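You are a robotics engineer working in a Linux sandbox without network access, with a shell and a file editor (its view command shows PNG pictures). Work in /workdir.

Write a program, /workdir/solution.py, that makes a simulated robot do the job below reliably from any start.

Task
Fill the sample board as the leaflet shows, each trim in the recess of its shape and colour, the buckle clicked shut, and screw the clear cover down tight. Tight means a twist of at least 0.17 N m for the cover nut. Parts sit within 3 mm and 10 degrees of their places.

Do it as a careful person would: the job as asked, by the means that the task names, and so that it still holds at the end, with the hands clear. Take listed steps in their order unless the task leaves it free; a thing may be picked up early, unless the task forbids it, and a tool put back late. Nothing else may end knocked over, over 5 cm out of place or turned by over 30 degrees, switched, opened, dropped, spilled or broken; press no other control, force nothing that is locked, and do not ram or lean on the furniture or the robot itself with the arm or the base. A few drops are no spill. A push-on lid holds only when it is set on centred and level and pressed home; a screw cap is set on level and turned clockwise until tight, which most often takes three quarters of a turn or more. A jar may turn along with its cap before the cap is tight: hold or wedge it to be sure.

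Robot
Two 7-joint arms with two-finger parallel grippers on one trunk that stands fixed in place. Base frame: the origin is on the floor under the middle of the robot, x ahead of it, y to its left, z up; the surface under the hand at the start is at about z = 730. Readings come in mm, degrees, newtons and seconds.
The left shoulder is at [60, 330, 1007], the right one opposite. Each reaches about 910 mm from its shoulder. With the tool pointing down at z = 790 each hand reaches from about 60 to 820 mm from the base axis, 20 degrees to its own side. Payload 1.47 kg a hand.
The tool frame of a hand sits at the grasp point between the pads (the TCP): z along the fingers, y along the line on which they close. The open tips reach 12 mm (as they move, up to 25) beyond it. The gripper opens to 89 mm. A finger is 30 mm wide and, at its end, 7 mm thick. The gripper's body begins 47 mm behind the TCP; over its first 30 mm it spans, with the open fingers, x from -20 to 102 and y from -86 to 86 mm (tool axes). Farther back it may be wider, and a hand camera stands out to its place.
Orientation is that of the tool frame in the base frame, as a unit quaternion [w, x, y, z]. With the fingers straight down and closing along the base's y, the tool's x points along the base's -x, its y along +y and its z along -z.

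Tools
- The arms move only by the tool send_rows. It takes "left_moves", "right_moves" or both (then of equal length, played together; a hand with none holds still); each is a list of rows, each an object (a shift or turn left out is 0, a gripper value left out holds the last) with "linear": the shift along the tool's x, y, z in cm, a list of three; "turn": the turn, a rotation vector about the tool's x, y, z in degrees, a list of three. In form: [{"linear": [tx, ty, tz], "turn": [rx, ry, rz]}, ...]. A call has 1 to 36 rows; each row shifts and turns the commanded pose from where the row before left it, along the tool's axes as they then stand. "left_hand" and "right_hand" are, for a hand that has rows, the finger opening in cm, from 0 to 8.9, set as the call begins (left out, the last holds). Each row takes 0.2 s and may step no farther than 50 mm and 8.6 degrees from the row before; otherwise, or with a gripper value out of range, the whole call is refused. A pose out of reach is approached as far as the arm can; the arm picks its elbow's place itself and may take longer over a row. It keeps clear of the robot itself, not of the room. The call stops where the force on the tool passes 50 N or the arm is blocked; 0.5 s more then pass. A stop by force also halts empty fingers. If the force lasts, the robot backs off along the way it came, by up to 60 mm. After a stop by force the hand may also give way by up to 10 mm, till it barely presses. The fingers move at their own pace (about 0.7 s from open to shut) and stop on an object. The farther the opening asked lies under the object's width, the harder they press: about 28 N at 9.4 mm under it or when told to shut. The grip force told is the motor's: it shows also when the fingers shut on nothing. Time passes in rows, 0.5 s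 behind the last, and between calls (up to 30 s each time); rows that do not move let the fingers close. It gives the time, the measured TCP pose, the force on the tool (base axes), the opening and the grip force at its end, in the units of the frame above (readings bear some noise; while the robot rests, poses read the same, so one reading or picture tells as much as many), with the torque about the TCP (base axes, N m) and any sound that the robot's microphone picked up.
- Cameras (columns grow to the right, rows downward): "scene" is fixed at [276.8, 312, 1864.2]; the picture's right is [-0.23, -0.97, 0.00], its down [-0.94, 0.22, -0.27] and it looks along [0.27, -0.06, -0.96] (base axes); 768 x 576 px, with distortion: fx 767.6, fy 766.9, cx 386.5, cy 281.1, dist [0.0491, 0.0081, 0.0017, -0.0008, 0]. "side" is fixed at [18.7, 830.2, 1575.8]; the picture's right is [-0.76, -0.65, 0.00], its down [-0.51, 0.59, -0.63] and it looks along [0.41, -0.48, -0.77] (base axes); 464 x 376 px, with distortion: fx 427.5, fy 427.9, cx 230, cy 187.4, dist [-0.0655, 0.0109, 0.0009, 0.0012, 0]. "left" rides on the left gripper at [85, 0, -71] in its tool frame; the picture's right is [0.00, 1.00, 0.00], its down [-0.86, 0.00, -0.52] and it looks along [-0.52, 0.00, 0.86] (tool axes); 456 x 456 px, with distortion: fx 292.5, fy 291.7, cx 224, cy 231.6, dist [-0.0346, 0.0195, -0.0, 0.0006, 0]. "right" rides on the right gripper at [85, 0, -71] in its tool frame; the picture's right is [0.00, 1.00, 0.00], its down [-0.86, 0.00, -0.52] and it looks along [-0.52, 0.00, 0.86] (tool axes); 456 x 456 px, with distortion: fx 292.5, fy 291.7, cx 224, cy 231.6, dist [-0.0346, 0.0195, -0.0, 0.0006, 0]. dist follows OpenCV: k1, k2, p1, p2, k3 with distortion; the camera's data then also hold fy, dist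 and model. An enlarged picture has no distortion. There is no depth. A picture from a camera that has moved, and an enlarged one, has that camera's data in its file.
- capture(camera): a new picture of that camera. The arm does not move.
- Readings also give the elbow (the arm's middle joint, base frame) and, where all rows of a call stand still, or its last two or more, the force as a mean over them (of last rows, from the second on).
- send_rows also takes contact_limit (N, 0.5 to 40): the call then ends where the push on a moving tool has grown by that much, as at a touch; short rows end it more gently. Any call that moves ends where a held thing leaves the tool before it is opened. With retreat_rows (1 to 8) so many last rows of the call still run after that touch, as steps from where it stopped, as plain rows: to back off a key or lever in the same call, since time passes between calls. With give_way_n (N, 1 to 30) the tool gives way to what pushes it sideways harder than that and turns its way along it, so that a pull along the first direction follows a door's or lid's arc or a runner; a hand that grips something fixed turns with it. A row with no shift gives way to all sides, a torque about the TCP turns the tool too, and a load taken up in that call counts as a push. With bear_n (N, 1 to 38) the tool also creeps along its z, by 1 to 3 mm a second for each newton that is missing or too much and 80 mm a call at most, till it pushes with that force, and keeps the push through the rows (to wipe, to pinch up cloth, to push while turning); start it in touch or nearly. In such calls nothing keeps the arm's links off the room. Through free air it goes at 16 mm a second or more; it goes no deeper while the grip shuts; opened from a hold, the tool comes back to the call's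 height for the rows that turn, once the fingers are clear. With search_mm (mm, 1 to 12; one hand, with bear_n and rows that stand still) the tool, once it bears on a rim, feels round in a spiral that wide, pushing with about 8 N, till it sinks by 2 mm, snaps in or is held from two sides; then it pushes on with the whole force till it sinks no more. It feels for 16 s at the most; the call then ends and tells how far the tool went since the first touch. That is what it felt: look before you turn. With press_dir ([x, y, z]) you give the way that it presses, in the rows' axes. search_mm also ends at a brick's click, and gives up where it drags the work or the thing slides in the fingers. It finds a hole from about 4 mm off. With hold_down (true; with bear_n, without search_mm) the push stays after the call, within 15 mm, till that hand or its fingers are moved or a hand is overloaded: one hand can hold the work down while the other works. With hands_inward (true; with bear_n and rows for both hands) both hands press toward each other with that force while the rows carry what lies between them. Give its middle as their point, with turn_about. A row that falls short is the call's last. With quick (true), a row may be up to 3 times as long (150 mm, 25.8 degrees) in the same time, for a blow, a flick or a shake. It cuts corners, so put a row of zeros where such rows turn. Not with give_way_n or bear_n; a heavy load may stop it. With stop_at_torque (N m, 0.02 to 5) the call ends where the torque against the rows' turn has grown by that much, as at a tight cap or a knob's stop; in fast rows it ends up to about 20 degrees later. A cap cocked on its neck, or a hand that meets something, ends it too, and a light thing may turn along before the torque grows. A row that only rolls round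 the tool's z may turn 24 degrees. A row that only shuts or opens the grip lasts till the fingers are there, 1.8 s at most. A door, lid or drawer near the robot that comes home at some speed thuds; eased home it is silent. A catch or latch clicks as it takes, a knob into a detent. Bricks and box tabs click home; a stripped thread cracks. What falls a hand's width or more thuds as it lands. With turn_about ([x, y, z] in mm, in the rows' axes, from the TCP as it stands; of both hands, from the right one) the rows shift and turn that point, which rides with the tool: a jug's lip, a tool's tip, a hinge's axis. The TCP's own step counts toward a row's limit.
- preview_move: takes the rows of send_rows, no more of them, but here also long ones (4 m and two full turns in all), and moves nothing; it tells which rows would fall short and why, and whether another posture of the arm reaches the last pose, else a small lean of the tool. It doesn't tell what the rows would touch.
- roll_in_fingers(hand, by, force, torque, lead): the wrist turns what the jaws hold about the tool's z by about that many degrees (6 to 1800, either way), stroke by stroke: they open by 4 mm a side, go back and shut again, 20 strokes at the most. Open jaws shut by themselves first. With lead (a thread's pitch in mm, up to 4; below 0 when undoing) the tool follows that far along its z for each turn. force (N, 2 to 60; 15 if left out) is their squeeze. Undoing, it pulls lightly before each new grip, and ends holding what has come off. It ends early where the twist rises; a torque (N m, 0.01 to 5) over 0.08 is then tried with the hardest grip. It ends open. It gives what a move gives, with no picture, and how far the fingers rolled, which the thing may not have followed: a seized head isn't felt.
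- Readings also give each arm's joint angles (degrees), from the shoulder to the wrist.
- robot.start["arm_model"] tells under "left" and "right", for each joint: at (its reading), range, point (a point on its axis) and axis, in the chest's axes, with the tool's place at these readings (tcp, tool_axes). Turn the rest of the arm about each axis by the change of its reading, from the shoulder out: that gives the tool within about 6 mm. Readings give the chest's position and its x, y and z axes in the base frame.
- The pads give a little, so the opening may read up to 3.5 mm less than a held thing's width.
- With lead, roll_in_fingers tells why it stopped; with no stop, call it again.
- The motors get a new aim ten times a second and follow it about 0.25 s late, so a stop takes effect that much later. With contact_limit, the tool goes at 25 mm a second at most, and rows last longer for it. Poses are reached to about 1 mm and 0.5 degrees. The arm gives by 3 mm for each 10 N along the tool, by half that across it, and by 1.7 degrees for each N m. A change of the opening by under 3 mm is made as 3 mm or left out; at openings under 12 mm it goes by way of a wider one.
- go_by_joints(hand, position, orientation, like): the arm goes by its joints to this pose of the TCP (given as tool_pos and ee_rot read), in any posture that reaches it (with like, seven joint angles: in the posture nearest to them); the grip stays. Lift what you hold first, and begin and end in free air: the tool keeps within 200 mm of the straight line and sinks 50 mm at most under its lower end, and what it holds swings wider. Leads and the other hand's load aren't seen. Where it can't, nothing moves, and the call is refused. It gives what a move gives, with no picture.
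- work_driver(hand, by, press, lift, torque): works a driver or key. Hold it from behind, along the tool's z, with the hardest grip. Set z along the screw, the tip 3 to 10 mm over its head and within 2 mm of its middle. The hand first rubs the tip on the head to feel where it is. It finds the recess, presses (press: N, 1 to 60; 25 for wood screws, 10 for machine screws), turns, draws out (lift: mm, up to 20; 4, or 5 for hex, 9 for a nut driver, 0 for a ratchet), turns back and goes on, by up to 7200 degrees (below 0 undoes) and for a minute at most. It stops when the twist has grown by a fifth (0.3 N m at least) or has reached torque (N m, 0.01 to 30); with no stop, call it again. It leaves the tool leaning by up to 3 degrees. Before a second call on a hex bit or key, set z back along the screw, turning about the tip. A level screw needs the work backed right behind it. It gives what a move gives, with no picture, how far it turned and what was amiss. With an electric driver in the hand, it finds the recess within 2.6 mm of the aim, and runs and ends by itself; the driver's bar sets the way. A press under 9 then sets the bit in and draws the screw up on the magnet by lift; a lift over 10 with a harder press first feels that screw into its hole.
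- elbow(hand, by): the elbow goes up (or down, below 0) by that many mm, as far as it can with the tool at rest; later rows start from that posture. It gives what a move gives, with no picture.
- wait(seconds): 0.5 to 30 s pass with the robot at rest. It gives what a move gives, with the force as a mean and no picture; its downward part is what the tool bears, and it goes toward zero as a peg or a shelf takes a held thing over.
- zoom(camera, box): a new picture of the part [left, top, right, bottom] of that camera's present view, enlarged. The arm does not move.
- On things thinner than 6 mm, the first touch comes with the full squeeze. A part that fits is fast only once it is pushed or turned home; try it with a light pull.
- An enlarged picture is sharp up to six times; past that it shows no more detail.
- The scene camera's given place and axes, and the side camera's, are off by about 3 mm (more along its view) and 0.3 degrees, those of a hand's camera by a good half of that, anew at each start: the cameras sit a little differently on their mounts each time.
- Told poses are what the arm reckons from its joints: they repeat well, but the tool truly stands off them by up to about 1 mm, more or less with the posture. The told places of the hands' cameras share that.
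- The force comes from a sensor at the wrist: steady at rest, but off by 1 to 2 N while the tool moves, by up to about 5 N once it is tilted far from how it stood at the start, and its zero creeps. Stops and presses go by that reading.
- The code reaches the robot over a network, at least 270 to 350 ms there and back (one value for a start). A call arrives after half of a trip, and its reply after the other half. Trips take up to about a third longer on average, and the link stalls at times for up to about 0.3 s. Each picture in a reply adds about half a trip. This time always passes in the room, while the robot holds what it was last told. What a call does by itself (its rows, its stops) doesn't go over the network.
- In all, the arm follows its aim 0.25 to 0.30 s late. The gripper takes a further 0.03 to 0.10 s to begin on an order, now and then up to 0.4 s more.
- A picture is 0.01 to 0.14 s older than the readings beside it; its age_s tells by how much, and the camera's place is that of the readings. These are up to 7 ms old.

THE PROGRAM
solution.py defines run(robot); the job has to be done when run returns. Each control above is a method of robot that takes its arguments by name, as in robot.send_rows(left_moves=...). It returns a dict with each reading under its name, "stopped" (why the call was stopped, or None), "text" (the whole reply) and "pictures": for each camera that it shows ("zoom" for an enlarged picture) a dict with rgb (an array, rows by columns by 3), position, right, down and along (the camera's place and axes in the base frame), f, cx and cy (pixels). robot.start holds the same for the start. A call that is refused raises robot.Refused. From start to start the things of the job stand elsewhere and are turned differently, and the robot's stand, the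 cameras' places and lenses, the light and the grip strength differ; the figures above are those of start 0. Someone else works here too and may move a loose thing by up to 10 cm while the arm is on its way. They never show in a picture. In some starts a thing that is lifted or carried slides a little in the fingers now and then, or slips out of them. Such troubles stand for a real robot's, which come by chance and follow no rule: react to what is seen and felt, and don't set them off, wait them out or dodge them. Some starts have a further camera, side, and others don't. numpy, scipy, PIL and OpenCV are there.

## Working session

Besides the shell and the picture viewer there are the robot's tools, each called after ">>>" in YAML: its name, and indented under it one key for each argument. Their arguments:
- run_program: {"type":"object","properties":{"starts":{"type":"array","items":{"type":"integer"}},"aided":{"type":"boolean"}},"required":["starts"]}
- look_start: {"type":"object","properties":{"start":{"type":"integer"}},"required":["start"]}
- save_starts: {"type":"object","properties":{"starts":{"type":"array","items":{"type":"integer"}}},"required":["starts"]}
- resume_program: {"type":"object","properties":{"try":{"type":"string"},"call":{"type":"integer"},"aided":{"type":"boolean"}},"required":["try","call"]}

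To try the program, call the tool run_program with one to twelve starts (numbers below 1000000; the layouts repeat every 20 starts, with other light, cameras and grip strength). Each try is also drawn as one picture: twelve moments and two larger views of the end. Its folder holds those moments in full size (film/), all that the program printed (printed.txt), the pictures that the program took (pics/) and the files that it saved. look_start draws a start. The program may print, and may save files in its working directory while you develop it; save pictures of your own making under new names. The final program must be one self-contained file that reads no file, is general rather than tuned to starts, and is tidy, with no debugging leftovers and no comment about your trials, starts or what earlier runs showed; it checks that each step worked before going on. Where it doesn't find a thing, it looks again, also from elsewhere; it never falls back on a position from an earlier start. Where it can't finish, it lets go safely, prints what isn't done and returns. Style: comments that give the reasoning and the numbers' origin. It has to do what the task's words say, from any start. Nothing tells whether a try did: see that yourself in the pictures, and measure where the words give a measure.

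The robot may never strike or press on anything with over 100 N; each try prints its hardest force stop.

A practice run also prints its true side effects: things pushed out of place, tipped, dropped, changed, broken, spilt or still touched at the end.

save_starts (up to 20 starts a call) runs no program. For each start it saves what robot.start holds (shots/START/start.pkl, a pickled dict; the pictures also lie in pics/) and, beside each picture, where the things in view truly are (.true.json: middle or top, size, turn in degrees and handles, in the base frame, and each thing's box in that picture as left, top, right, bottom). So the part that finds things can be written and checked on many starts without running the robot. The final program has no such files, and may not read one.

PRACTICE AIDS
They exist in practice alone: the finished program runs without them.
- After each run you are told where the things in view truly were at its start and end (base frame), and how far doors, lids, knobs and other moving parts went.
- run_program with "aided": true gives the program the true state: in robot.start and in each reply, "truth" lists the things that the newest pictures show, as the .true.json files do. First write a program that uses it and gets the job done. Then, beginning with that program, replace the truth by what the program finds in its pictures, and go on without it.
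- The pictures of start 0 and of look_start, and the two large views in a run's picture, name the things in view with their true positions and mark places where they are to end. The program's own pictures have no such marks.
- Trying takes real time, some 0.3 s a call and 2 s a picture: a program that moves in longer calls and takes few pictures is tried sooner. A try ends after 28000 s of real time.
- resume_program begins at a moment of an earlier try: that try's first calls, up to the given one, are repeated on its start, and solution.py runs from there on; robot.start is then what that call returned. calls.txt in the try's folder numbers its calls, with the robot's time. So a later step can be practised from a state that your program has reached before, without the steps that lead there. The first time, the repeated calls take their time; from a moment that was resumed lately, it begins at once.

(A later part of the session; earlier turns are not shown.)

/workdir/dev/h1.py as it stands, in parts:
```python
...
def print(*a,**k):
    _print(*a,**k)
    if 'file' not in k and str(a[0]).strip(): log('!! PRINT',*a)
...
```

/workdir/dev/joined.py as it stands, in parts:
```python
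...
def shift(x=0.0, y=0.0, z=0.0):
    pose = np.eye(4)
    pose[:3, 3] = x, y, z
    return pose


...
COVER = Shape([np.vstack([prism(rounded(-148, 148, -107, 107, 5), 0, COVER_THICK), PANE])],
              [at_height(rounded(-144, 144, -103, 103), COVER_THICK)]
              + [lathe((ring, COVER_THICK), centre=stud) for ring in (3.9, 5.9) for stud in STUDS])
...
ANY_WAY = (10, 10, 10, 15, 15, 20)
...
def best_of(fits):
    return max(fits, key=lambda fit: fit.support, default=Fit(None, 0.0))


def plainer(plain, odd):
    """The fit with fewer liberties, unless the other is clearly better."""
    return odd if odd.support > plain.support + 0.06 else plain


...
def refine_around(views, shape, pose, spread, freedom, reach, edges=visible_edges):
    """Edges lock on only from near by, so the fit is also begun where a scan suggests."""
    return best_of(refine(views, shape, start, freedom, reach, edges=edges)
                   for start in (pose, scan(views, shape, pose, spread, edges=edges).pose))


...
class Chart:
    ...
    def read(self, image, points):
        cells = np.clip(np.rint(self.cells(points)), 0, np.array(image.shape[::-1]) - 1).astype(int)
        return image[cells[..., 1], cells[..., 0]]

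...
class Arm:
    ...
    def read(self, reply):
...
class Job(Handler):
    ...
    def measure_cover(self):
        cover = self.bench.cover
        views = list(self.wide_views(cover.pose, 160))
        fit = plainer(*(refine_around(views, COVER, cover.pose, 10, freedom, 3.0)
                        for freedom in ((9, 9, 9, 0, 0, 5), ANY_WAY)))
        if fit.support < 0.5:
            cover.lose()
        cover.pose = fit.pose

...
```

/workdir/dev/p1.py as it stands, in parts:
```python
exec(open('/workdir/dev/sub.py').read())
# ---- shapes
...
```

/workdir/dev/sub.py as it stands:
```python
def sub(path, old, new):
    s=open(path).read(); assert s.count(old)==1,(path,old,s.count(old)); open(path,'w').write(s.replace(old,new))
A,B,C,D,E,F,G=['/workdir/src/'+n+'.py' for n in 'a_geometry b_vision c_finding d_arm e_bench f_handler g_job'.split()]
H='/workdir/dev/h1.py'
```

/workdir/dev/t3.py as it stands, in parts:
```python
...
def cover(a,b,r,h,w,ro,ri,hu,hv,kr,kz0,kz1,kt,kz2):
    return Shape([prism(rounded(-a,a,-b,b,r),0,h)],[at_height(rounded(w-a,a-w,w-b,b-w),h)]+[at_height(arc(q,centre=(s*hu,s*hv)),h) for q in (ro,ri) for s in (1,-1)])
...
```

```bash
cd /workdir && cat dev/n5.py dev/pm.py dev/probe.py dev/h1.py; ls runs/085_start171/film; wc -l runs/085_start171/calls.txt; grep -v -E "zoom|send_rows$" runs/085_start171/calls.txt | head -50
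```

```text
# crops round a point from every picture that shows it
import glob,json,os,sys,cv2
import numpy as np
run=sys.argv[1]; P=np.array(eval(sys.argv[2]),float); lo,hi=int(sys.argv[3]),int(sys.argv[4]); R=float(sys.argv[5]) if len(sys.argv)>5 else 35
F=sorted(glob.glob(f'/workdir/runs/{run}/pics/*_zoom.json'),key=lambda f:int(os.path.basename(f).split('_')[0]))
Z=[l.split() for l in open(f'/workdir/runs/{run}/calls.txt') if l.split()[-1]=='zoom']
ims=[]
for f,z in zip(F,Z):
    n=int(os.path.basename(f).split('_')[0]); d=json.load(open(f))
    if not lo<=int(z[0])<=hi: continue
    q=P-d['position']; zz=q@d['along']; u=d['cx']+d['f']*(q@d['right'])/zz; v=d['cy']+d['f']*(q@d['down'])/zz
    im=cv2.imread(f[:-4]+'png'); h,w=im.shape[:2]
    if zz>0 and 0<u<w and 0<v<h:
        r=int(R*d['f']/zz); c=cv2.getRectSubPix(im,(2*r,2*r),(u,v)); c=cv2.resize((255*(c/255.)**.6).astype(np.uint8),(260,260),interpolation=cv2.INTER_CUBIC)
        cv2.putText(c,f'call {z[0]} pic {n}',(4,16),0,.55,(0,255,255),2); ims.append(c)
print(len(ims))
ims=ims[-24:]
while len(ims)%6: ims.append(ims[0]*0)
cv2.imwrite('/workdir/dev/v.png',np.vstack([np.hstack(ims[i:i+6]) for i in range(0,len(ims),6)]))
import sys,cv2,numpy as np,glob
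run=sys.argv[1]; cols=int(sys.argv[2]); ims=[]
for n in sys.argv[3:]:
    f=glob.glob(f'/workdir/runs/{run}/pics/{int(n):03d}_*.png')[0]
    im=cv2.imread(f); im=(255*(im/255.)**.65).astype(np.uint8); im=cv2.resize(im,(400,400)); cv2.putText(im,n,(5,20),0,.7,(0,255,255),2); ims.append(im)
while len(ims)%cols: ims.append(ims[0]*0)
cv2.imwrite('/workdir/dev/v.png',np.vstack([np.hstack(ims[i:i+cols]) for i in range(0,len(ims),cols)]))
def run(robot):
    print([l for l in robot.start['text'].splitlines() if l.startswith(('left_tool','left_wrist','left_mom','left_finger','heard','stopped'))])

# ---- dev harness
import pickle, time, os, traceback, sys, functools
np.set_printoptions(precision=2,suppress=True,linewidth=200)
class H: spent={}; f=None; t0=time.time(); n=0; truth={}; clock=0; depth=0; calls=0; job=None
def log(*a):
    if H.f is None: H.f=open('log.txt','w')
    print(f'{H.calls:4d} {H.clock:5.0f}'+' '*H.depth,*a,file=H.f,flush=True)
def show(pose): return 'None' if pose is None else f'{pose[:3,3]} yaw {wrap(yaw_of(pose)):.1f} tilt {tilt_of(pose):.1f}'
def vs_truth(thing,pose):
    if not H.truth or thing.shape in (NUT,PLUG,COVER): return ''
    m=apply(pose,thing.shape.middle); t=min(H.truth,key=lambda t:norm(np.array(t['centre'])-(0,0,730)-m))
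    return f"truth err {m-t['centre']+(0,0,730)} {wrap(yaw_of(pose)-t['yaw']+(90 if thing.shape is SOCKET else 0),180):.0f} tilt {t['tilt']}"
class Spy:
    def __init__(s,robot): s.r=robot; s.start=robot.start; s.Refused=robot.Refused
    def __getattr__(s,k):
        def call(**kw):
            t=time.time()
            try: r=getattr(s.r,k)(**kw)
            except s.Refused as e: log('!! REFUSED',k,e); raise
            H.spent[k]=H.spent.get(k,0)+time.time()-t; H.last=r; H.calls+=1; H.clock=r.get('clock',H.clock)
            if k=='zoom' and r.get('truth'): H.truth=r['truth'] if isinstance(r['truth'],list) else r['truth']['things']
            for l in r['text'].splitlines():
                if 'heard' in l: log('!!',l)
            known=('clock','left_','right_','left joints','right joints','chest','heard','stopped','picture','stops so far')
            odd=[l for l in r['text'].splitlines() if l.strip() and not l.startswith(known)]
            if odd and k=='send_rows' and not r.get('stopped'): log('!! text',odd)
            if r.get('stopped') and not ('contact_limit' in kw or 'stop_at_torque' in kw) or 'left the' in str(r.get('stopped')) or 'passed its limit' in str(r.get('stopped')): log('!! stopped',k,r['stopped'])
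            return r
        return call
def hook(cls,name,after=None,before=None):
    f=getattr(cls,name)
    def g(*a,**k):
        b=before(*a,**k) if before else None
        try: r=f(*a,**k)
        except Setback as e:
            if not hasattr(e,"logged"):
                e.logged=1; log('!! SETBACK in',name,e,sups())
                if name=='pass_over': log('!! goal',show(a[2]),'at',show(a[1].pose),a[1].joints)
            raise
        if after: after(r,b,*a,**k)
        return r
    setattr(cls,name,g)
def keepview(v,b,s,*a,**k):
    H.n+=1; v.n=H.n; os.makedirs('views',exist_ok=True)
    pickle.dump(dict(rgb=cv2.imencode('.png',v.rgb)[1],pose=v.pose,focal=v.focal,centre=v.centre,blind=np.packbits(v.blind),table=v.table,tool=getattr(s,'pose',None),gap=getattr(s,'gap',None),held=s.hold.pose if getattr(s,'hold',None) else None,board=H.job.bench.board,rack=H.job.bench.rack,truth=H.truth,poses={t.name:t.pose for t in H.job.bench.known()}),open(f'views/{H.n}.pkl','wb'))
hook(Arm,'weigh',lambda r,b,s: log('weigh',round(r,2)))
_best_of=best_of; H.sup=[]
def best_of(fits):
    f=_best_of(fits); fr=sys._getframe(1).f_code.co_name
    if fr not in ('likeliest','<listcomp>'): H.sup.append(round(float(f.support),2))
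    return f
def sups(): s,H.sup=H.sup,[]; return f'sup {s[-4:]} view {H.n}'
_print=print
def print(*a,**k):
    _print(*a,**k)
    if 'file' not in k and str(a[0]).strip(): log('!! PRINT',*a)
hook(Arm,'look',keepview); hook(Camera,'overview',lambda v,b,s,n: keepview(v,b,s) if n==3 else None)
hook(Arm,'calibrate',lambda r,b,s: log('cal',s.side,round(r,2),s.camera.error[:3,3]))
hook(Arm,'raise_elbow',lambda r,b,s: log('elbow',b.round(),'->',s.joints.round()) if b is not s.joints and abs(s.joints[2])>30 else None,lambda s:s.joints)
hook(Arm,'true_up',lambda r,b,s,*a: log('true up',rotation_of(inv(b)@s.camera.error)),lambda s,*a:s.camera.error)
hook(Handler,'__init__',lambda r,b,s,robot: setattr(H,'job',s))
hook(Bench,'recheck',lambda r,b,s,v: log('recheck lost',[t.name for t in b if t.pose is None],'board',s.board is not None),lambda s,v:s.known())
hook(Bench,'survey',lambda r,b,s,v: log('survey',show(s.board),'missing',[p.name for p in s.parts+[s.cover] if p.pose is None],sups()))
hook(Handler,'pass_over'); hook(Handler,'widen_gap',lambda r,b,s,t: log('!! widen',(inv(s.bench.board)@s.fitter.pose)[:3,3],s.fitter.force))
hook(Arm,'set_out',lambda r,b,s,g: log('set out',s.side,s.linkage.polar(s.pose).round(),s.joints.round()))
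hook(Handler,'measure_board',lambda r,b,s: log('board',show(s.bench.board),sups()))
hook(Bench,'track_board',lambda r,b,s,*a: log('  track',apply(s.board@inv(b),H.job.fitter.pose[:3,3])-H.job.fitter.pose[:3,3],round(yaw_of(s.board)-yaw_of(b),2),sups()),lambda s,*a:s.board)
hook(Handler,'locate',lambda r,b,s,arm,t,V: log(' locate',t.name,show(t.pose),'moved',t.middle-b,vs_truth(t,t.pose),sups()),lambda s,arm,t,V:t.middle)
hook(Handler,'seize',lambda r,b,s,arm,t,g: log(' take',t.name,arm.side,g.kind,'polar',arm.linkage.polar(g.tool).round(),'gap',round(g.gap),round(g.width,1),arm.gap,H.last[arm.side+'_grip_force'],'N held',arm.hold.pose[:3,3],'F',arm.force,sups()))
hook(Handler,'take'); hook(Handler,'put_aside',lambda r,b,s,arm,g: log(' aside',show(g)))
hook(Job,'slide_off_rim',lambda r,b,s,t: log('!! slide',r))
hook(Bench,'guess_place',lambda r,b,s,v,t: log('!! guess',t.name,show(r)))
hook(Planner,'mere_look',lambda r,b,s,t: log('!! mere look',t.name,show(t.pose)))
hook(Arm,'see_hold',lambda r,b,arm: log('  hold',(arm.hold.pose-b)[:3,3],rotation_of(arm.hold.pose@inv(b)),vs_truth(arm.hold.thing,arm.carried()),sups()),lambda arm:arm.hold.pose)
hook(Arm,'lower',lambda r,b,arm,pose,*a,**k: log('  lower',(inv(pose)@arm.carried())[:3,3],round(wrap(yaw_of(arm.carried())-yaw_of(pose)),1),'F',arm.force))
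hook(Handler,'empty_hands',lambda r,b,s: log('emptied',b) if b else None,lambda s:[(a.hold.thing.name,a.gap) for a in s.arms if a.hold])
hook(Job,'is_seated',lambda r,b,s,t,*a: log('SEATED' if r else '!! NOT seated',t.name,show(inv(s.bench.board@t.seat)@t.pose),vs_truth(t,t.pose),sups()))
hook(Job,'plug_offset',lambda r,b,s: log('plug offset',round(r,2),'gap before',b,show(inv(s.bench.socket.pose)@s.bench.plug.pose),sups()),lambda s:(H.squeezed if hasattr(H,'squeezed') else None))
hook(Arm,'grip',None,lambda s,g: setattr(H,'squeezed',(s.gap,H.last.get(s.side+'_grip_force'),s.force)))
hook(Job,'start_plug',lambda r,b,s,p: log('pushed',(inv(s.bench.socket.pose)@s.fitter.pose)[:3,3]-(38.3,0,0),s.fitter.force,s.fitter.stopped))
hook(Job,'measure_cover',lambda r,b,s: log('cover',show(s.bench.cover.pose),'rel',show(inv(s.bench.board)@s.bench.cover.pose),sups()))
hook(Job,'grip_nut',lambda r,b,s,n,roll,last: log('  nut',n.pose[:3,3]-(s.bench.board@n.seat)[:3,3],roll,'preload',round(r,2),s.fitter.gap,sups()))
hook(Job,"turn_nut",lambda r,b,s,*a,**k: log('  turn',a,r,round(b-s.fitter.linkage.polar(s.fitter.pose)[3]),H.squeezed),lambda s,*a,**k:s.fitter.linkage.polar(s.fitter.pose)[3])
hook(Job,'set_on_stud',lambda r,b,s,n: log('on stud',n.pose[:3,3]-(s.bench.board@n.seat)[:3,3],sups()))
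for _n in ('seat_trim','shut_buckle','lay_cover','screw_down','check_trims'): hook(Job,_n,lambda r,b,s,*a,_n=_n: log('DONE',_n,*[t.name for t in a]) if _n!='seat_trim' else None)
_fit_in_recess=fit_in_recess
def fit_in_recess(V,shape,seat):
    f=_fit_in_recess(V,shape,seat)
    if sys._getframe(1).f_code.co_name=='check_trims': log('  check',show(inv(seat)@f.pose),round(f.support,2),sits_home(shape,inv(seat)@f.pose))
    return f
hook(Job,'look_through_cover',lambda r,b,s: log('through cover',H.sup[-15:],H.n))
def prepare(job): pass
def run(robot):
    try:
        job=Job(Spy(robot)); prepare(job)
        try: job.work()
        finally: job.finish()
    except Exception: log('!!',traceback.format_exc())
    log('real',round(time.time()-H.t0),{k:round(v) for k,v in H.spent.items()},'cpu',round(time.process_time()))
    _print(' '*3000)
00_0s.png
01_52s.png
02_118s.png
03_174s.png
04_251s.png
05_393s.png
06_543s.png
07_831s.png
08_976s.png
09_1139s.png
10_1402s.png
11_1595s.png
826 runs/085_start171/calls.txt
3 5.8 s go_by_joints
6 11.8 s go_by_joints
17 35.7 s go_by_joints
18 37.9 s go_by_joints
30 61.5 s go_by_joints
40 83.9 s go_by_joints
41 87.0 s go_by_joints
177 363.2 s go_by_joints
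187 373.2 s go_by_joints
188 375.6 s go_by_joints
286 561.6 s elbow
342 675.0 s elbow
407 819.5 s go_by_joints
408 821.5 s go_by_joints
409 823.5 s go_by_joints
425 867.3 s go_by_joints
426 870.4 s go_by_joints
427 873.5 s go_by_joints
455 940.6 s go_by_joints
456 943.3 s go_by_joints
457 945.4 s go_by_joints
473 986.0 s go_by_joints
474 989.1 s go_by_joints
475 992.2 s go_by_joints
570 1172.8 s elbow
826 1594.3 s go_by_joints
```

```bash
cd /workdir && python3 - <<'EOF'
exec(open('dev/sub.py').read())
sub(G,'''        fit = plainer(*(refine_around(views, COVER, cover.pose, 10, freedom, 3.0)
                        for freedom in ((9, 9, 9, 0, 0, 5), ANY_WAY)))
''','''        # Its height is unsure from afar, and the right edges lock on only from 4 mm off.
        guesses = [shift(z=z) @ cover.pose for z in range(-14, 15, 7)]
        fit = plainer(*(best_of(refine_around(views, COVER, guess, 10, freedom, 3.0)
                                for guess in guesses) for freedom in ((9, 9, 9, 0, 0, 5), ANY_WAY)))
''')
EOF
awk '{printf "%s:%s:%s ", $1,$2,substr($4,1,1)} END{print ""}' runs/085_start171/calls.txt | fold -w 200 | head -40
```

```text
1:0.3:z 2:0.9:z 3:5.8:g 4:6.2:z 5:6.8:z 6:11.8:g 7:12.1:z 8:12.7:z 9:13.3:z 10:13.9:z 11:14.4:z 12:15.0:z 13:15.6:z 14:16.2:z 15:16.7:z 16:32.2:z 17:35.7:g 18:37.9:g 19:42.9:s 20:43.3:z 21:43.9:z 22:4
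4.4:z 23:44.9:z 24:51.7:s 25:52.1:z 26:52.6:z 27:53.2:z 28:53.8:z 29:59.4:s 30:61.5:g 31:62.0:z 32:62.5:z 33:63.1:z 34:63.7:z 35:64.3:z 36:64.9:z 37:65.4:z 38:66.0:z 39:66.6:z 40:83.9:g 41:87.0:g 42:9
1.6:s 43:92.0:z 44:95.6:s 45:96.0:z 46:98.8:s 47:100.7:s 48:101.1:z 49:103.2:s 50:104.8:s 51:111.0:s 52:111.4:z 53:112.2:z 54:113.9:s 55:116.4:s 56:117.5:s 57:118.6:s 58:121.6:s 59:122.9:s 60:124.5:s 
61:124.8:z 62:128.8:s 63:129.2:z 64:134.1:s 65:134.4:z 66:138.4:s 67:138.8:z 68:141.7:s 69:143.7:s 70:144.0:z 71:145.8:s 72:147.6:s 73:155.9:s 74:156.3:z 75:157.0:z 76:159.2:s 77:161.9:s 78:163.6:s 79
:165.2:s 80:165.6:z 81:169.2:s 82:169.6:z 83:173.6:s 84:173.9:z 85:177.6:s 86:177.9:z 87:180.8:s 88:182.7:s 89:183.3:z 90:185.3:s 91:187.1:s 92:193.3:s 93:193.7:z 94:194.4:z 95:196.2:s 96:198.9:s 97:2
00.3:s 98:201.9:s 99:202.3:z 100:205.9:s 101:206.2:z 102:211.0:s 103:211.4:z 104:215.0:s 105:215.3:z 106:223.0:s 107:224.9:s 108:225.3:z 109:227.4:s 110:228.9:s 111:237.2:s 112:238.3:s 113:238.8:z 114
:239.5:z 115:241.3:s 116:244.1:s 117:245.4:s 118:247.0:s 119:247.5:z 120:251.5:s 121:251.8:z 122:256.8:s 123:257.2:z 124:260.8:s 125:261.2:z 126:263.7:s 127:265.6:s 128:266.0:z 129:268.1:s 130:269.8:s
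 131:277.1:s 132:277.5:z 133:278.2:z 134:279.9:s 135:282.8:s 136:284.1:s 137:285.7:s 138:286.1:z 139:290.1:s 140:290.4:z 141:295.3:s 142:295.6:z 143:299.6:s 144:300.0:z 145:302.6:s 146:304.4:s 147:304
.7:z 148:306.2:s 149:308.0:s 150:311.6:s 151:312.0:z 152:312.9:z 153:314.6:s 154:316.6:s 155:317.7:s 156:318.8:s 157:320.8:s 158:322.0:s 159:323.1:s 160:326.1:s 161:327.4:s 162:329.0:s 163:329.3:z 164
:333.0:s 165:333.4:z 166:337.2:s 167:337.6:z 168:341.1:s 169:341.5:z 170:343.7:s 171:345.5:s 172:345.9:z 173:347.9:s 174:349.7:s 175:357.9:s 176:360.6:s 177:363.2:g 178:363.6:z 179:364.1:z 180:364.7:z
 181:365.2:z 182:365.8:z 183:366.4:z 184:367.0:z 185:367.6:z 186:368.1:z 187:373.2:g 188:375.6:g 189:379.7:s 190:380.1:z 191:384.1:s 192:384.5:z 193:392.7:s 194:394.8:s 195:395.2:z 196:397.3:s 197:398
.8:s 198:403.5:s 199:404.9:s 200:407.2:s 201:408.6:s 202:409.7:s 203:411.9:s 204:412.3:z 205:416.3:s 206:416.7:z 207:419.4:s 208:421.1:s 209:421.5:z 210:423.0:s 211:424.5:s 212:431.6:s 213:432.0:z 214
:432.7:z 215:434.9:s 216:436.8:s 217:438.0:s 218:439.1:s 219:441.3:s 220:442.4:s 221:443.6:s 222:445.5:s 223:446.6:s 224:447.8:s 225:449.8:s 226:451.0:s 227:452.1:s 228:454.2:s 229:455.3:s 230:456.4:s
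 231:458.6:s 232:459.8:s 233:460.9:s 234:463.1:s 235:464.3:s 236:465.4:s 237:467.6:s 238:469.3:s 239:470.9:s 240:471.2:z 241:475.2:s 242:475.6:z 243:478.9:s 244:479.2:z 245:482.8:s 246:483.1:z 247:485
.6:s 248:487.4:s 249:487.8:z 250:489.4:s 251:491.1:s 252:494.7:s 253:495.1:z 254:495.9:z 255:497.6:s 256:500.2:s 257:501.6:s 258:503.2:s 259:503.6:z 260:507.1:s 261:507.5:z 262:511.5:s 263:511.8:z 264
:515.4:s 265:515.8:z 266:518.2:s 267:520.3:s 268:520.7:z 269:523.0:s 270:524.5:s 271:529.8:s 272:530.1:z 273:530.9:z 274:533.0:s 275:535.9:s 276:537.2:s 277:538.9:s 278:539.2:z 279:542.8:s 280:543.2:z
 281:547.6:s 282:548.0:z 283:551.9:s 284:552.3:z 285:560.0:s 286:561.6:e 287:563.4:s 288:563.7:z 289:565.5:s 290:567.0:s 291:574.1:s 292:574.5:z 293:575.2:z 294:577.0:s 295:579.7:s 296:581.1:s 297:582
.7:s 298:583.0:z 299:587.0:s 300:587.4:z 301:592.2:s 302:592.5:z 303:596.1:s 304:596.5:z 305:599.2:s 306:601.1:s 307:601.5:z 308:603.2:s 309:604.8:s 310:612.2:s 311:612.6:z 312:613.3:z 313:615.1:s 314
:618.0:s 315:619.4:s 316:621.0:s 317:621.4:z 318:624.9:s 319:625.3:z 320:631.6:s 321:631.9:z 322:635.5:s 323:635.9:z 324:638.3:s 325:640.4:s 326:640.8:z 327:642.8:s 328:644.4:s 329:649.6:s 330:650.0:z
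 331:650.8:z 332:652.5:s 333:655.3:s 334:656.6:s 335:658.2:s 336:658.6:z 337:662.6:s 338:663.0:z 339:669.3:s 340:669.7:z 341:673.7:s 342:675.0:e 343:675.4:z 344:678.4:s 345:681.2:s 346:681.5:z 347:683
.1:s 348:684.8:s 349:693.1:s 350:696.0:s 351:696.4:z 352:697.2:z 353:699.0:s 354:701.8:s 355:703.2:s 356:704.8:s 357:705.2:z 358:709.2:s 359:709.5:z 360:713.0:s 361:713.4:z 362:717.0:s 363:717.4:z 364
:726.6:s 365:728.0:s 366:730.7:s 367:731.1:z 368:732.6:s 369:734.6:s 370:736.2:s 371:736.6:z 372:737.4:z 373:739.1:s 374:741.3:s 375:742.4:s 376:743.6:s 377:746.0:s 378:747.1:s 379:748.2:s 380:750.8:s
 381:752.1:s 382:753.7:s 383:754.1:z 384:758.1:s 385:758.5:z 386:764.1:s 387:764.5:z 388:768.1:s 389:768.5:z 390:773.5:s 391:776.2:s 392:776.6:z 393:778.2:s 394:779.9:s 395:788.2:s 396:793.9:s 397:794
.3:z 398:795.1:z 399:796.8:s 400:799.8:s 401:801.1:s 402:802.7:s 403:803.1:z 404:806.7:s 405:807.2:z 406:817.7:s 407:819.5:g 408:821.5:g 409:823.5:g 410:827.2:s 411:827.6:z 412:831.2:s 413:831.6:z 414
:840.2:s 415:842.9:s 416:843.3:z 417:844.8:s 418:846.4:s 419:853.8:s 420:855.1:s 421:857.6:s 422:858.9:s 423:860.0:s 424:865.0:s 425:867.3:g 426:870.4:g 427:873.5:g 428:878.3:s 429:878.7:z 430:882.2:s
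 431:882.6:z 432:889.5:s 433:892.3:s 434:892.7:z 435:894.2:s 436:895.8:s 437:904.1:s 438:910.4:s 439:910.8:z 440:911.6:z 441:913.4:s 442:915.7:s 443:916.9:s 444:918.0:s 445:920.2:s 446:921.3:s 447:922
.5:s 448:925.1:s 449:926.5:s 450:928.0:s 451:928.4:z 452:932.4:s 453:932.8:z 454:938.5:s 455:940.6:g 456:943.3:g 457:945.4:g 458:949.3:s 459:949.7:z 460:953.3:s 461:953.7:z 462:961.7:s 463:963.4:s 464
:963.8:z 465:965.6:s 466:967.3:s 467:972.3:s 468:973.7:s 469:976.5:s 470:977.8:s 471:978.9:s 472:983.8:s 473:986.0:g 474:989.1:g 475:992.2:g 476:996.6:s 477:997.0:z 478:1000.5:s 479:1000.9:z 480:1008.
3:s 481:1010.0:s 482:1010.4:z 483:1012.6:s 484:1014.3:s 485:1019.6:s 486:1019.9:z 487:1020.6:z 488:1023.0:s 489:1026.8:s 490:1028.1:s 491:1029.2:s 492:1030.8:s 493:1032.5:s 494:1035.6:s 495:1036.8:s 4
96:1038.4:s 497:1038.8:z 498:1042.8:s 499:1043.1:z 500:1046.3:s 501:1048.7:s 502:1050.0:s 503:1051.7:s 504:1053.2:s 505:1054.5:s 506:1055.7:s 507:1057.0:s 508:1057.4:z 509:1061.0:s 510:1061.4:z 511:10
65.5:s 512:1065.9:z 513:1069.5:s 514:1069.8:z 515:1073.1:s 516:1073.5:z 517:1074.0:z 518:1074.5:z 519:1075.1:z 520:1081.9:s 521:1082.2:z 522:1082.8:z 523:1083.3:z 524:1083.9:z 525:1089.9:s 526:1090.3:
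z 527:1090.8:z 528:1091.4:z 529:1092.0:z 530:1098.8:s 531:1099.2:z 532:1099.7:z 533:1100.3:z 534:1100.8:z 535:1104.6:s 536:1106.8:s 537:1107.1:z 538:1108.7:s 539:1110.4:s 540:1117.8:s 541:1118.2:z 542
:1118.7:z 543:1119.3:z 544:1119.8:z 545:1121.2:s 546:1126.0:s 547:1127.4:s 548:1128.5:s 549:1130.4:s 550:1130.8:z 551:1131.4:z 552:1131.9:z 553:1132.5:z 554:1139.3:s 555:1139.7:z 556:1140.2:z 557:1140
.7:z 558:1141.3:z 559:1146.4:s 560:1146.8:z 561:1150.7:s 562:1151.1:z 563:1155.4:s 564:1157.5:s 565:1157.8:z 566:1159.4:s 567:1160.9:s 568:1169.4:s 569:1171.3:s 570:1172.8:e 571:1173.2:z 572:1173.9:z 
573:1175.9:s 574:1179.2:s 575:1181.2:s 576:1182.5:s 577:1183.7:s 578:1185.1:s 579:1185.5:z 580:1187.4:s 581:1187.7:z 582:1189.2:s 583:1190.5:s 584:1191.8:s 585:1192.9:s 586:1197.3:s 587:1199.0:s 588:1
200.2:s 589:1203.8:s 590:1204.2:z 591:1206.1:s 592:1206.5:z 593:1208.0:s 594:1209.3:s 595:1210.7:s 596:1211.8:s 597:1215.8:s 598:1217.4:s 599:1218.7:s 600:1222.2:s 601:1222.6:z 602:1224.5:s 603:1224.8
:z 604:1226.3:s 605:1227.6:s 606:1229.0:s 607:1230.1:s 608:1234.0:s 609:1235.7:s 610:1237.0:s 611:1240.5:s 612:1240.8:z 613:1242.7:s 614:1243.1:z 615:1244.6:s 616:1246.0:s 617:1247.3:s 618:1252.0:s 61
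9:1254.5:s 620:1255.9:s 621:1259.2:s 622:1259.5:z 623:1261.5:s 624:1261.8:z 625:1263.3:s 626:1264.7:s 627:1266.0:s 628:1271.2:s 629:1272.8:s 630:1274.2:s 631:1277.5:s 632:1277.8:z 633:1279.7:s 634:128
0.1:z 635:1281.5:s 636:1282.9:s 637:1284.4:s 638:1288.7:s 639:1290.4:s 640:1291.7:s 641:1295.1:s 642:1295.4:z 643:1297.3:s 644:1297.7:z 645:1299.2:s 646:1300.5:s 647:1301.8:s 648:1306.5:s 649:1308.2:s
 650:1309.6:s 651:1313.1:s 652:1313.5:z 653:1315.4:s 654:1315.7:z 655:1317.2:s 656:1318.5:s 657:1319.8:s 658:1321.9:s 659:1323.6:s 660:1324.9:s 661:1326.3:s 662:1326.6:z 663:1328.6:s 664:1328.9:z 665:
```

View /workdir/runs/085_start171/film.png

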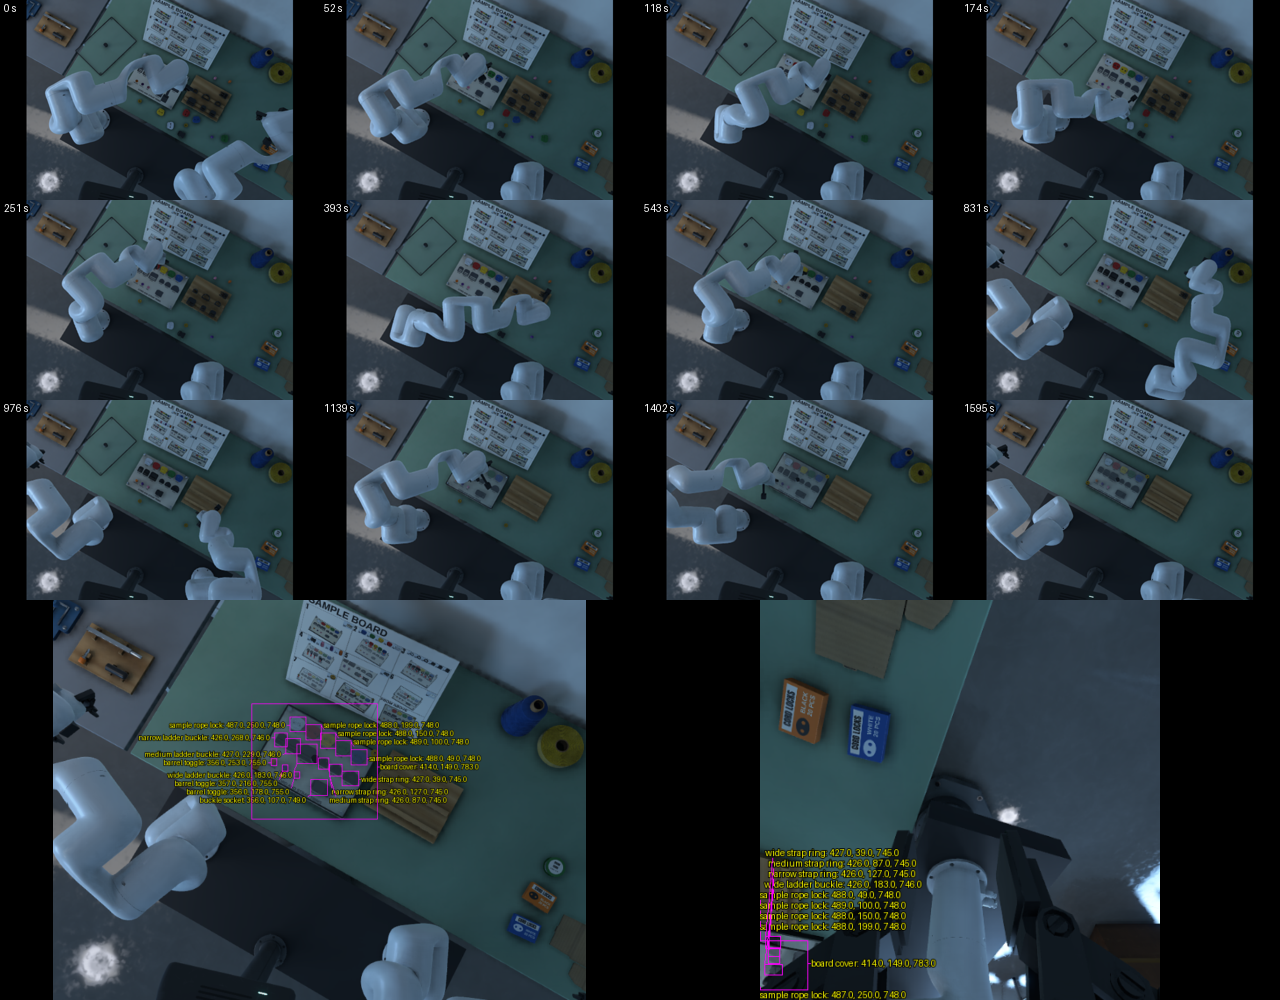

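```bash
cd /workdir && cat > solution.py <<'EOF'
def run(robot):
    print([l for l in robot.start['text'].splitlines() if l.startswith(('left_tool','left_wrist','left_mom','left_finger','heard','stop','left_joint','left_elbow'))])
    print(' '*3000)
EOF
```

```text
(no output)
```

>>> resume_program:
  try: "085_start171"
  call: 175

```text
start 171: the program ran to its end; ended at 358 s after 0 calls; force stops 1, the hardest at 50 N; side effects: none; picture: runs/087_start171/film.png
truly, at the start (base frame, mm): sample rope lock middle [228.0, -37.0, 736.0], turned -157.0 degrees; sample rope lock middle [334.0, -82.0, 736.0], turned 1.0 degrees; sample rope lock middle [268.0, 48.0, 736.0], turned 90.0 degrees; sample rope lock middle [313.0, -336.0, 736.0], turned -160.0 degrees; sample rope lock middle [329.0, -149.0, 736.0], turned 121.0 degrees; narrow ladder buckle middle [402.0, -150.0, 753.0], turned -91.0 degrees; medium ladder buckle middle [401.0, -210.0, 753.0], turned -91.0 degrees; wide ladder buckle middle [403.0, -75.0, 753.0], turned -91.0 degrees; narrow strap ring middle [468.0, -66.0, 752.0], turned -91.0 degrees; medium strap ring middle [466.0, -211.0, 752.0], turned -91.0 degrees; wide strap ring middle [467.0, -136.0, 752.0], turned -91.0 degrees; barrel toggle middle [613.0, -213.0, 743.0], turned 149.0 degrees; barrel toggle middle [286.0, -269.0, 743.0], turned -70.0 degrees; barrel toggle middle [590.0, -131.0, 743.0], turned 107.0 degrees; buckle socket middle [215.0, -113.0, 737.0], turned -2.0 degrees; board cover middle [453.0, 517.0, 743.0], turned 164.0 degrees
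truly, at the end (base frame, mm): sample rope lock middle [488.0, 250.0, 748.0], turned -89.0 degrees; sample rope lock middle [488.0, 200.0, 748.0], turned -89.0 degrees; sample rope lock middle [488.0, 150.0, 748.0], turned -90.0 degrees; sample rope lock middle [489.0, 100.0, 748.0], turned -90.0 degrees; sample rope lock middle [488.0, 50.0, 748.0], turned -90.0 degrees; narrow ladder buckle middle [402.0, -150.0, 753.0], turned -91.0 degrees; medium ladder buckle middle [401.0, -210.0, 753.0], turned -91.0 degrees; wide ladder buckle middle [403.0, -75.0, 753.0], turned -91.0 degrees; narrow strap ring middle [468.0, -66.0, 752.0], turned -91.0 degrees; medium strap ring middle [449.0, -209.0, 749.0], turned -104.0 degrees; wide strap ring middle [427.0, 39.0, 745.0], turned -90.0 degrees; barrel toggle middle [613.0, -213.0, 743.0], turned 149.0 degrees; barrel toggle middle [286.0, -269.0, 743.0], turned -70.0 degrees; barrel toggle middle [590.0, -131.0, 743.0], turned 107.0 degrees; buckle socket middle [215.0, -113.0, 737.0], turned -2.0 degrees; board cover middle [453.0, 517.0, 743.0], turned 164.0 degrees
```

```bash
cd /workdir && cat runs/087_start171/printed.txt | head -3
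```

```text
['left_tool_pos: [333.4, 618.2, 998.8]', 'left_wrist_force: [0.4, -0.5, 0.1]', 'left_moment: [0.09, 0.06, -0.02]', 'left_finger_gap: 0.0', 'left_joint angles: [10.0, -23.9, -49.2, 126.3, -18.8, 71.1, 43.3]', 'left_elbow: [-18.9, 384.2, 1289.0]', 'stops so far: 1, the hardest at 50 N']
                                                                                                                                                                                                                                                                                                                                                                                                                                                                                                                                                                                                                                                                                                                                                                                                                                                                                                                                                                                                                                                                                                                                                                                                                                                                                                                                                                                                                                                                                                                                                                                                                                                                                                                                                                                                                                                                                                                                                                                                                                                                                                                                                                                     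                                                                                                                                                                                                                                                                                                                                                                                                                                                                                                                                                                                                                                                                                                                                                                                                                                                                                                                                   
```

>>> resume_program:
  try: "085_start171"
  call: 173

```text
start 171: the program ran to its end; ended at 348 s after 0 calls; force stops 1, the hardest at 50 N; side effects: sb ring1 is still touched; picture: runs/088_start171/film.png
truly, at the start (base frame, mm): sample rope lock middle [228.0, -37.0, 736.0], turned -157.0 degrees; sample rope lock middle [334.0, -82.0, 736.0], turned 1.0 degrees; sample rope lock middle [268.0, 48.0, 736.0], turned 90.0 degrees; sample rope lock middle [313.0, -336.0, 736.0], turned -160.0 degrees; sample rope lock middle [329.0, -149.0, 736.0], turned 121.0 degrees; narrow ladder buckle middle [402.0, -150.0, 753.0], turned -91.0 degrees; medium ladder buckle middle [401.0, -210.0, 753.0], turned -91.0 degrees; wide ladder buckle middle [403.0, -75.0, 753.0], turned -91.0 degrees; narrow strap ring middle [468.0, -66.0, 752.0], turned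 -91.0 degrees; medium strap ring middle [466.0, -211.0, 752.0], turned -91.0 degrees; wide strap ring middle [467.0, -136.0, 752.0], turned -91.0 degrees; barrel toggle middle [613.0, -213.0, 743.0], turned 149.0 degrees; barrel toggle middle [286.0, -269.0, 743.0], turned -70.0 degrees; barrel toggle middle [590.0, -131.0, 743.0], turned 107.0 degrees; buckle socket middle [215.0, -113.0, 737.0], turned -2.0 degrees; board cover middle [453.0, 517.0, 743.0], turned 164.0 degrees
truly, at the end (base frame, mm): sample rope lock middle [488.0, 250.0, 748.0], turned -89.0 degrees; sample rope lock middle [488.0, 200.0, 748.0], turned -89.0 degrees; sample rope lock middle [488.0, 150.0, 748.0], turned -90.0 degrees; sample rope lock middle [489.0, 100.0, 748.0], turned -90.0 degrees; sample rope lock middle [488.0, 50.0, 748.0], turned -90.0 degrees; narrow ladder buckle middle [402.0, -150.0, 753.0], turned -91.0 degrees; medium ladder buckle middle [401.0, -210.0, 753.0], turned -91.0 degrees; wide ladder buckle middle [403.0, -75.0, 753.0], turned -91.0 degrees; narrow strap ring middle [468.0, -66.0, 752.0], turned -91.0 degrees; medium strap ring middle [449.0, -210.0, 752.0], turned -106.0 degrees; wide strap ring middle [427.0, 39.0, 745.0], turned -90.0 degrees; barrel toggle middle [613.0, -213.0, 743.0], turned 149.0 degrees; barrel toggle middle [286.0, -269.0, 743.0], turned -70.0 degrees; barrel toggle middle [590.0, -131.0, 743.0], turned 107.0 degrees; buckle socket middle [215.0, -113.0, 737.0], turned -2.0 degrees; board cover middle [453.0, 517.0, 743.0], turned 164.0 degrees
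```

>>> resume_program:
  try: "085_start171"
  call: 174

```text
start 171: the program ran to its end; ended at 350 s after 0 calls; force stops 1, the hardest at 50 N; side effects: none; picture: runs/089_start171/film.png
truly, at the start (base frame, mm): sample rope lock middle [228.0, -37.0, 736.0], turned -157.0 degrees; sample rope lock middle [334.0, -82.0, 736.0], turned 1.0 degrees; sample rope lock middle [268.0, 48.0, 736.0], turned 90.0 degrees; sample rope lock middle [313.0, -336.0, 736.0], turned -160.0 degrees; sample rope lock middle [329.0, -149.0, 736.0], turned 121.0 degrees; narrow ladder buckle middle [402.0, -150.0, 753.0], turned -91.0 degrees; medium ladder buckle middle [401.0, -210.0, 753.0], turned -91.0 degrees; wide ladder buckle middle [403.0, -75.0, 753.0], turned -91.0 degrees; narrow strap ring middle [468.0, -66.0, 752.0], turned -91.0 degrees; medium strap ring middle [466.0, -211.0, 752.0], turned -91.0 degrees; wide strap ring middle [467.0, -136.0, 752.0], turned -91.0 degrees; barrel toggle middle [613.0, -213.0, 743.0], turned 149.0 degrees; barrel toggle middle [286.0, -269.0, 743.0], turned -70.0 degrees; barrel toggle middle [590.0, -131.0, 743.0], turned 107.0 degrees; buckle socket middle [215.0, -113.0, 737.0], turned -2.0 degrees; board cover middle [453.0, 517.0, 743.0], turned 164.0 degrees
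truly, at the end (base frame, mm): sample rope lock middle [488.0, 250.0, 748.0], turned -89.0 degrees; sample rope lock middle [488.0, 200.0, 748.0], turned -89.0 degrees; sample rope lock middle [488.0, 150.0, 748.0], turned -90.0 degrees; sample rope lock middle [489.0, 100.0, 748.0], turned -90.0 degrees; sample rope lock middle [488.0, 50.0, 748.0], turned -90.0 degrees; narrow ladder buckle middle [402.0, -150.0, 753.0], turned -91.0 degrees; medium ladder buckle middle [401.0, -210.0, 753.0], turned -91.0 degrees; wide ladder buckle middle [403.0, -75.0, 753.0], turned -91.0 degrees; narrow strap ring middle [468.0, -66.0, 752.0], turned -91.0 degrees; medium strap ring middle [449.0, -209.0, 749.0], turned -104.0 degrees; wide strap ring middle [427.0, 39.0, 745.0], turned -90.0 degrees; barrel toggle middle [613.0, -213.0, 743.0], turned 149.0 degrees; barrel toggle middle [286.0, -269.0, 743.0], turned -70.0 degrees; barrel toggle middle [590.0, -131.0, 743.0], turned 107.0 degrees; buckle socket middle [215.0, -113.0, 737.0], turned -2.0 degrees; board cover middle [453.0, 517.0, 743.0], turned 164.0 degrees
```

```bash
cd /workdir && head -1 runs/088_start171/printed.txt; head -1 runs/089_start171/printed.txt; python3 dev/n5.py 085_start171 "(462,-210,752)" 165 196 45
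```

```text
['left_tool_pos: [466.3, -212.0, 779.7]', 'left_wrist_force: [0.1, -0.1, 1.6]', 'left_moment: [0.08, 0.02, -0.02]', 'left_finger_gap: 0.0', 'left_joint angles: [65.3, 55.8, -19.9, 66.6, 18.7, 60.5, 133.0]', 'left_elbow: [189.0, 92.2, 1131.2]', 'stops so far: 1, the hardest at 50 N', 'stopped in row 1 (left hand): the force on the tool passed its limit at 50 N (the readings are from after the stop); the commanded pose is now the measured one']
['left_tool_pos: [466.0, -212.1, 794.9]', 'left_wrist_force: [0.1, -0.3, 0.0]', 'left_moment: [0.05, 0.01, -0.01]', 'left_finger_gap: 0.0', 'left_joint angles: [65.4, 54.5, -20.2, 66.5, 18.4, 61.9, 133.2]', 'left_elbow: [188.1, 95.2, 1137.0]', 'stops so far: 1, the hardest at 50 N']
7
```

View /workdir/dev/v.png

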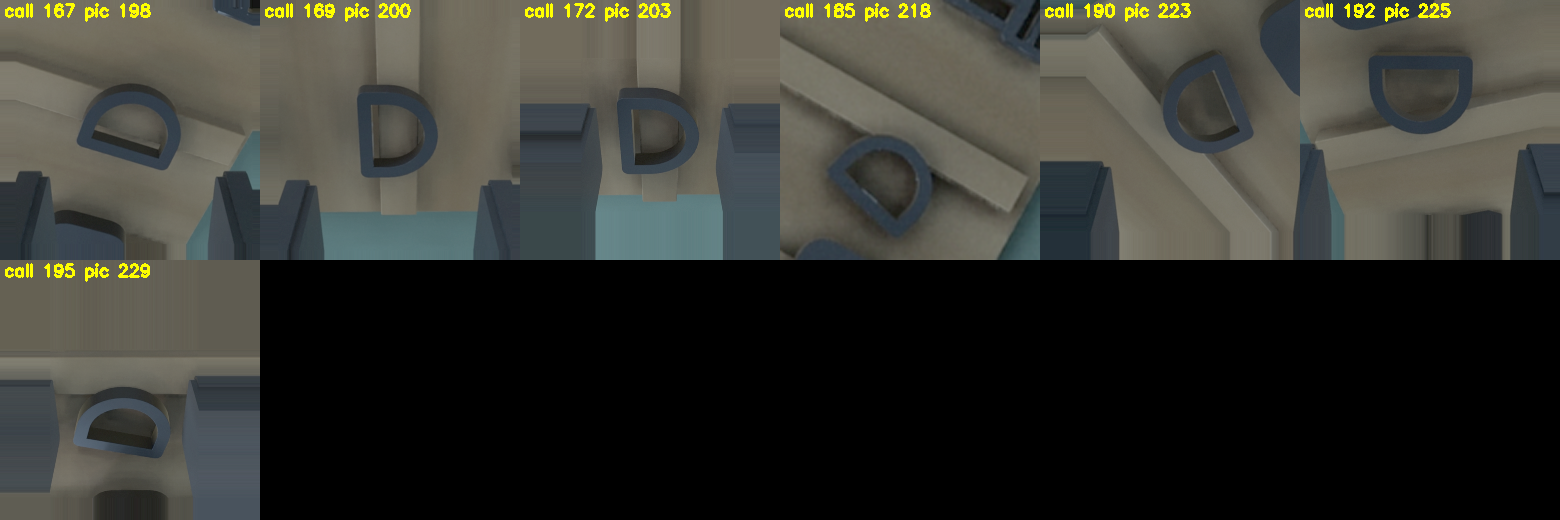

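>>> resume_program:
  try: "085_start171"
  call: 171

```text
start 171: the program ran to its end; ended at 346 s after 0 calls; force stops 0; side effects: none; picture: runs/090_start171/film.png
truly, at the start (base frame, mm): sample rope lock middle [228.0, -37.0, 736.0], turned -157.0 degrees; sample rope lock middle [334.0, -82.0, 736.0], turned 1.0 degrees; sample rope lock middle [268.0, 48.0, 736.0], turned 90.0 degrees; sample rope lock middle [313.0, -336.0, 736.0], turned -160.0 degrees; sample rope lock middle [329.0, -149.0, 736.0], turned 121.0 degrees; narrow ladder buckle middle [402.0, -150.0, 753.0], turned -91.0 degrees; medium ladder buckle middle [401.0, -210.0, 753.0], turned -91.0 degrees; wide ladder buckle middle [403.0, -75.0, 753.0], turned -91.0 degrees; narrow strap ring middle [468.0, -66.0, 752.0], turned -91.0 degrees; medium strap ring middle [466.0, -211.0, 752.0], turned -91.0 degrees; wide strap ring middle [467.0, -136.0, 752.0], turned -91.0 degrees; barrel toggle middle [613.0, -213.0, 743.0], turned 149.0 degrees; barrel toggle middle [286.0, -269.0, 743.0], turned -70.0 degrees; barrel toggle middle [590.0, -131.0, 743.0], turned 107.0 degrees; buckle socket middle [215.0, -113.0, 737.0], turned -2.0 degrees; board cover middle [453.0, 517.0, 743.0], turned 164.0 degrees
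truly, at the end (base frame, mm): sample rope lock middle [488.0, 250.0, 748.0], turned -89.0 degrees; sample rope lock middle [488.0, 200.0, 748.0], turned -89.0 degrees; sample rope lock middle [488.0, 150.0, 748.0], turned -90.0 degrees; sample rope lock middle [489.0, 100.0, 748.0], turned -90.0 degrees; sample rope lock middle [488.0, 50.0, 748.0], turned -90.0 degrees; narrow ladder buckle middle [402.0, -150.0, 753.0], turned -91.0 degrees; medium ladder buckle middle [401.0, -210.0, 753.0], turned -91.0 degrees; wide ladder buckle middle [403.0, -75.0, 753.0], turned -91.0 degrees; narrow strap ring middle [468.0, -66.0, 752.0], turned -91.0 degrees; medium strap ring middle [466.0, -211.0, 752.0], turned -91.0 degrees; wide strap ring middle [427.0, 39.0, 745.0], turned -90.0 degrees; barrel toggle middle [613.0, -213.0, 743.0], turned 149.0 degrees; barrel toggle middle [286.0, -269.0, 743.0], turned -70.0 degrees; barrel toggle middle [590.0, -131.0, 743.0], turned 107.0 degrees; buckle socket middle [215.0, -113.0, 737.0], turned -2.0 degrees; board cover middle [453.0, 517.0, 743.0], turned 164.0 degrees
```

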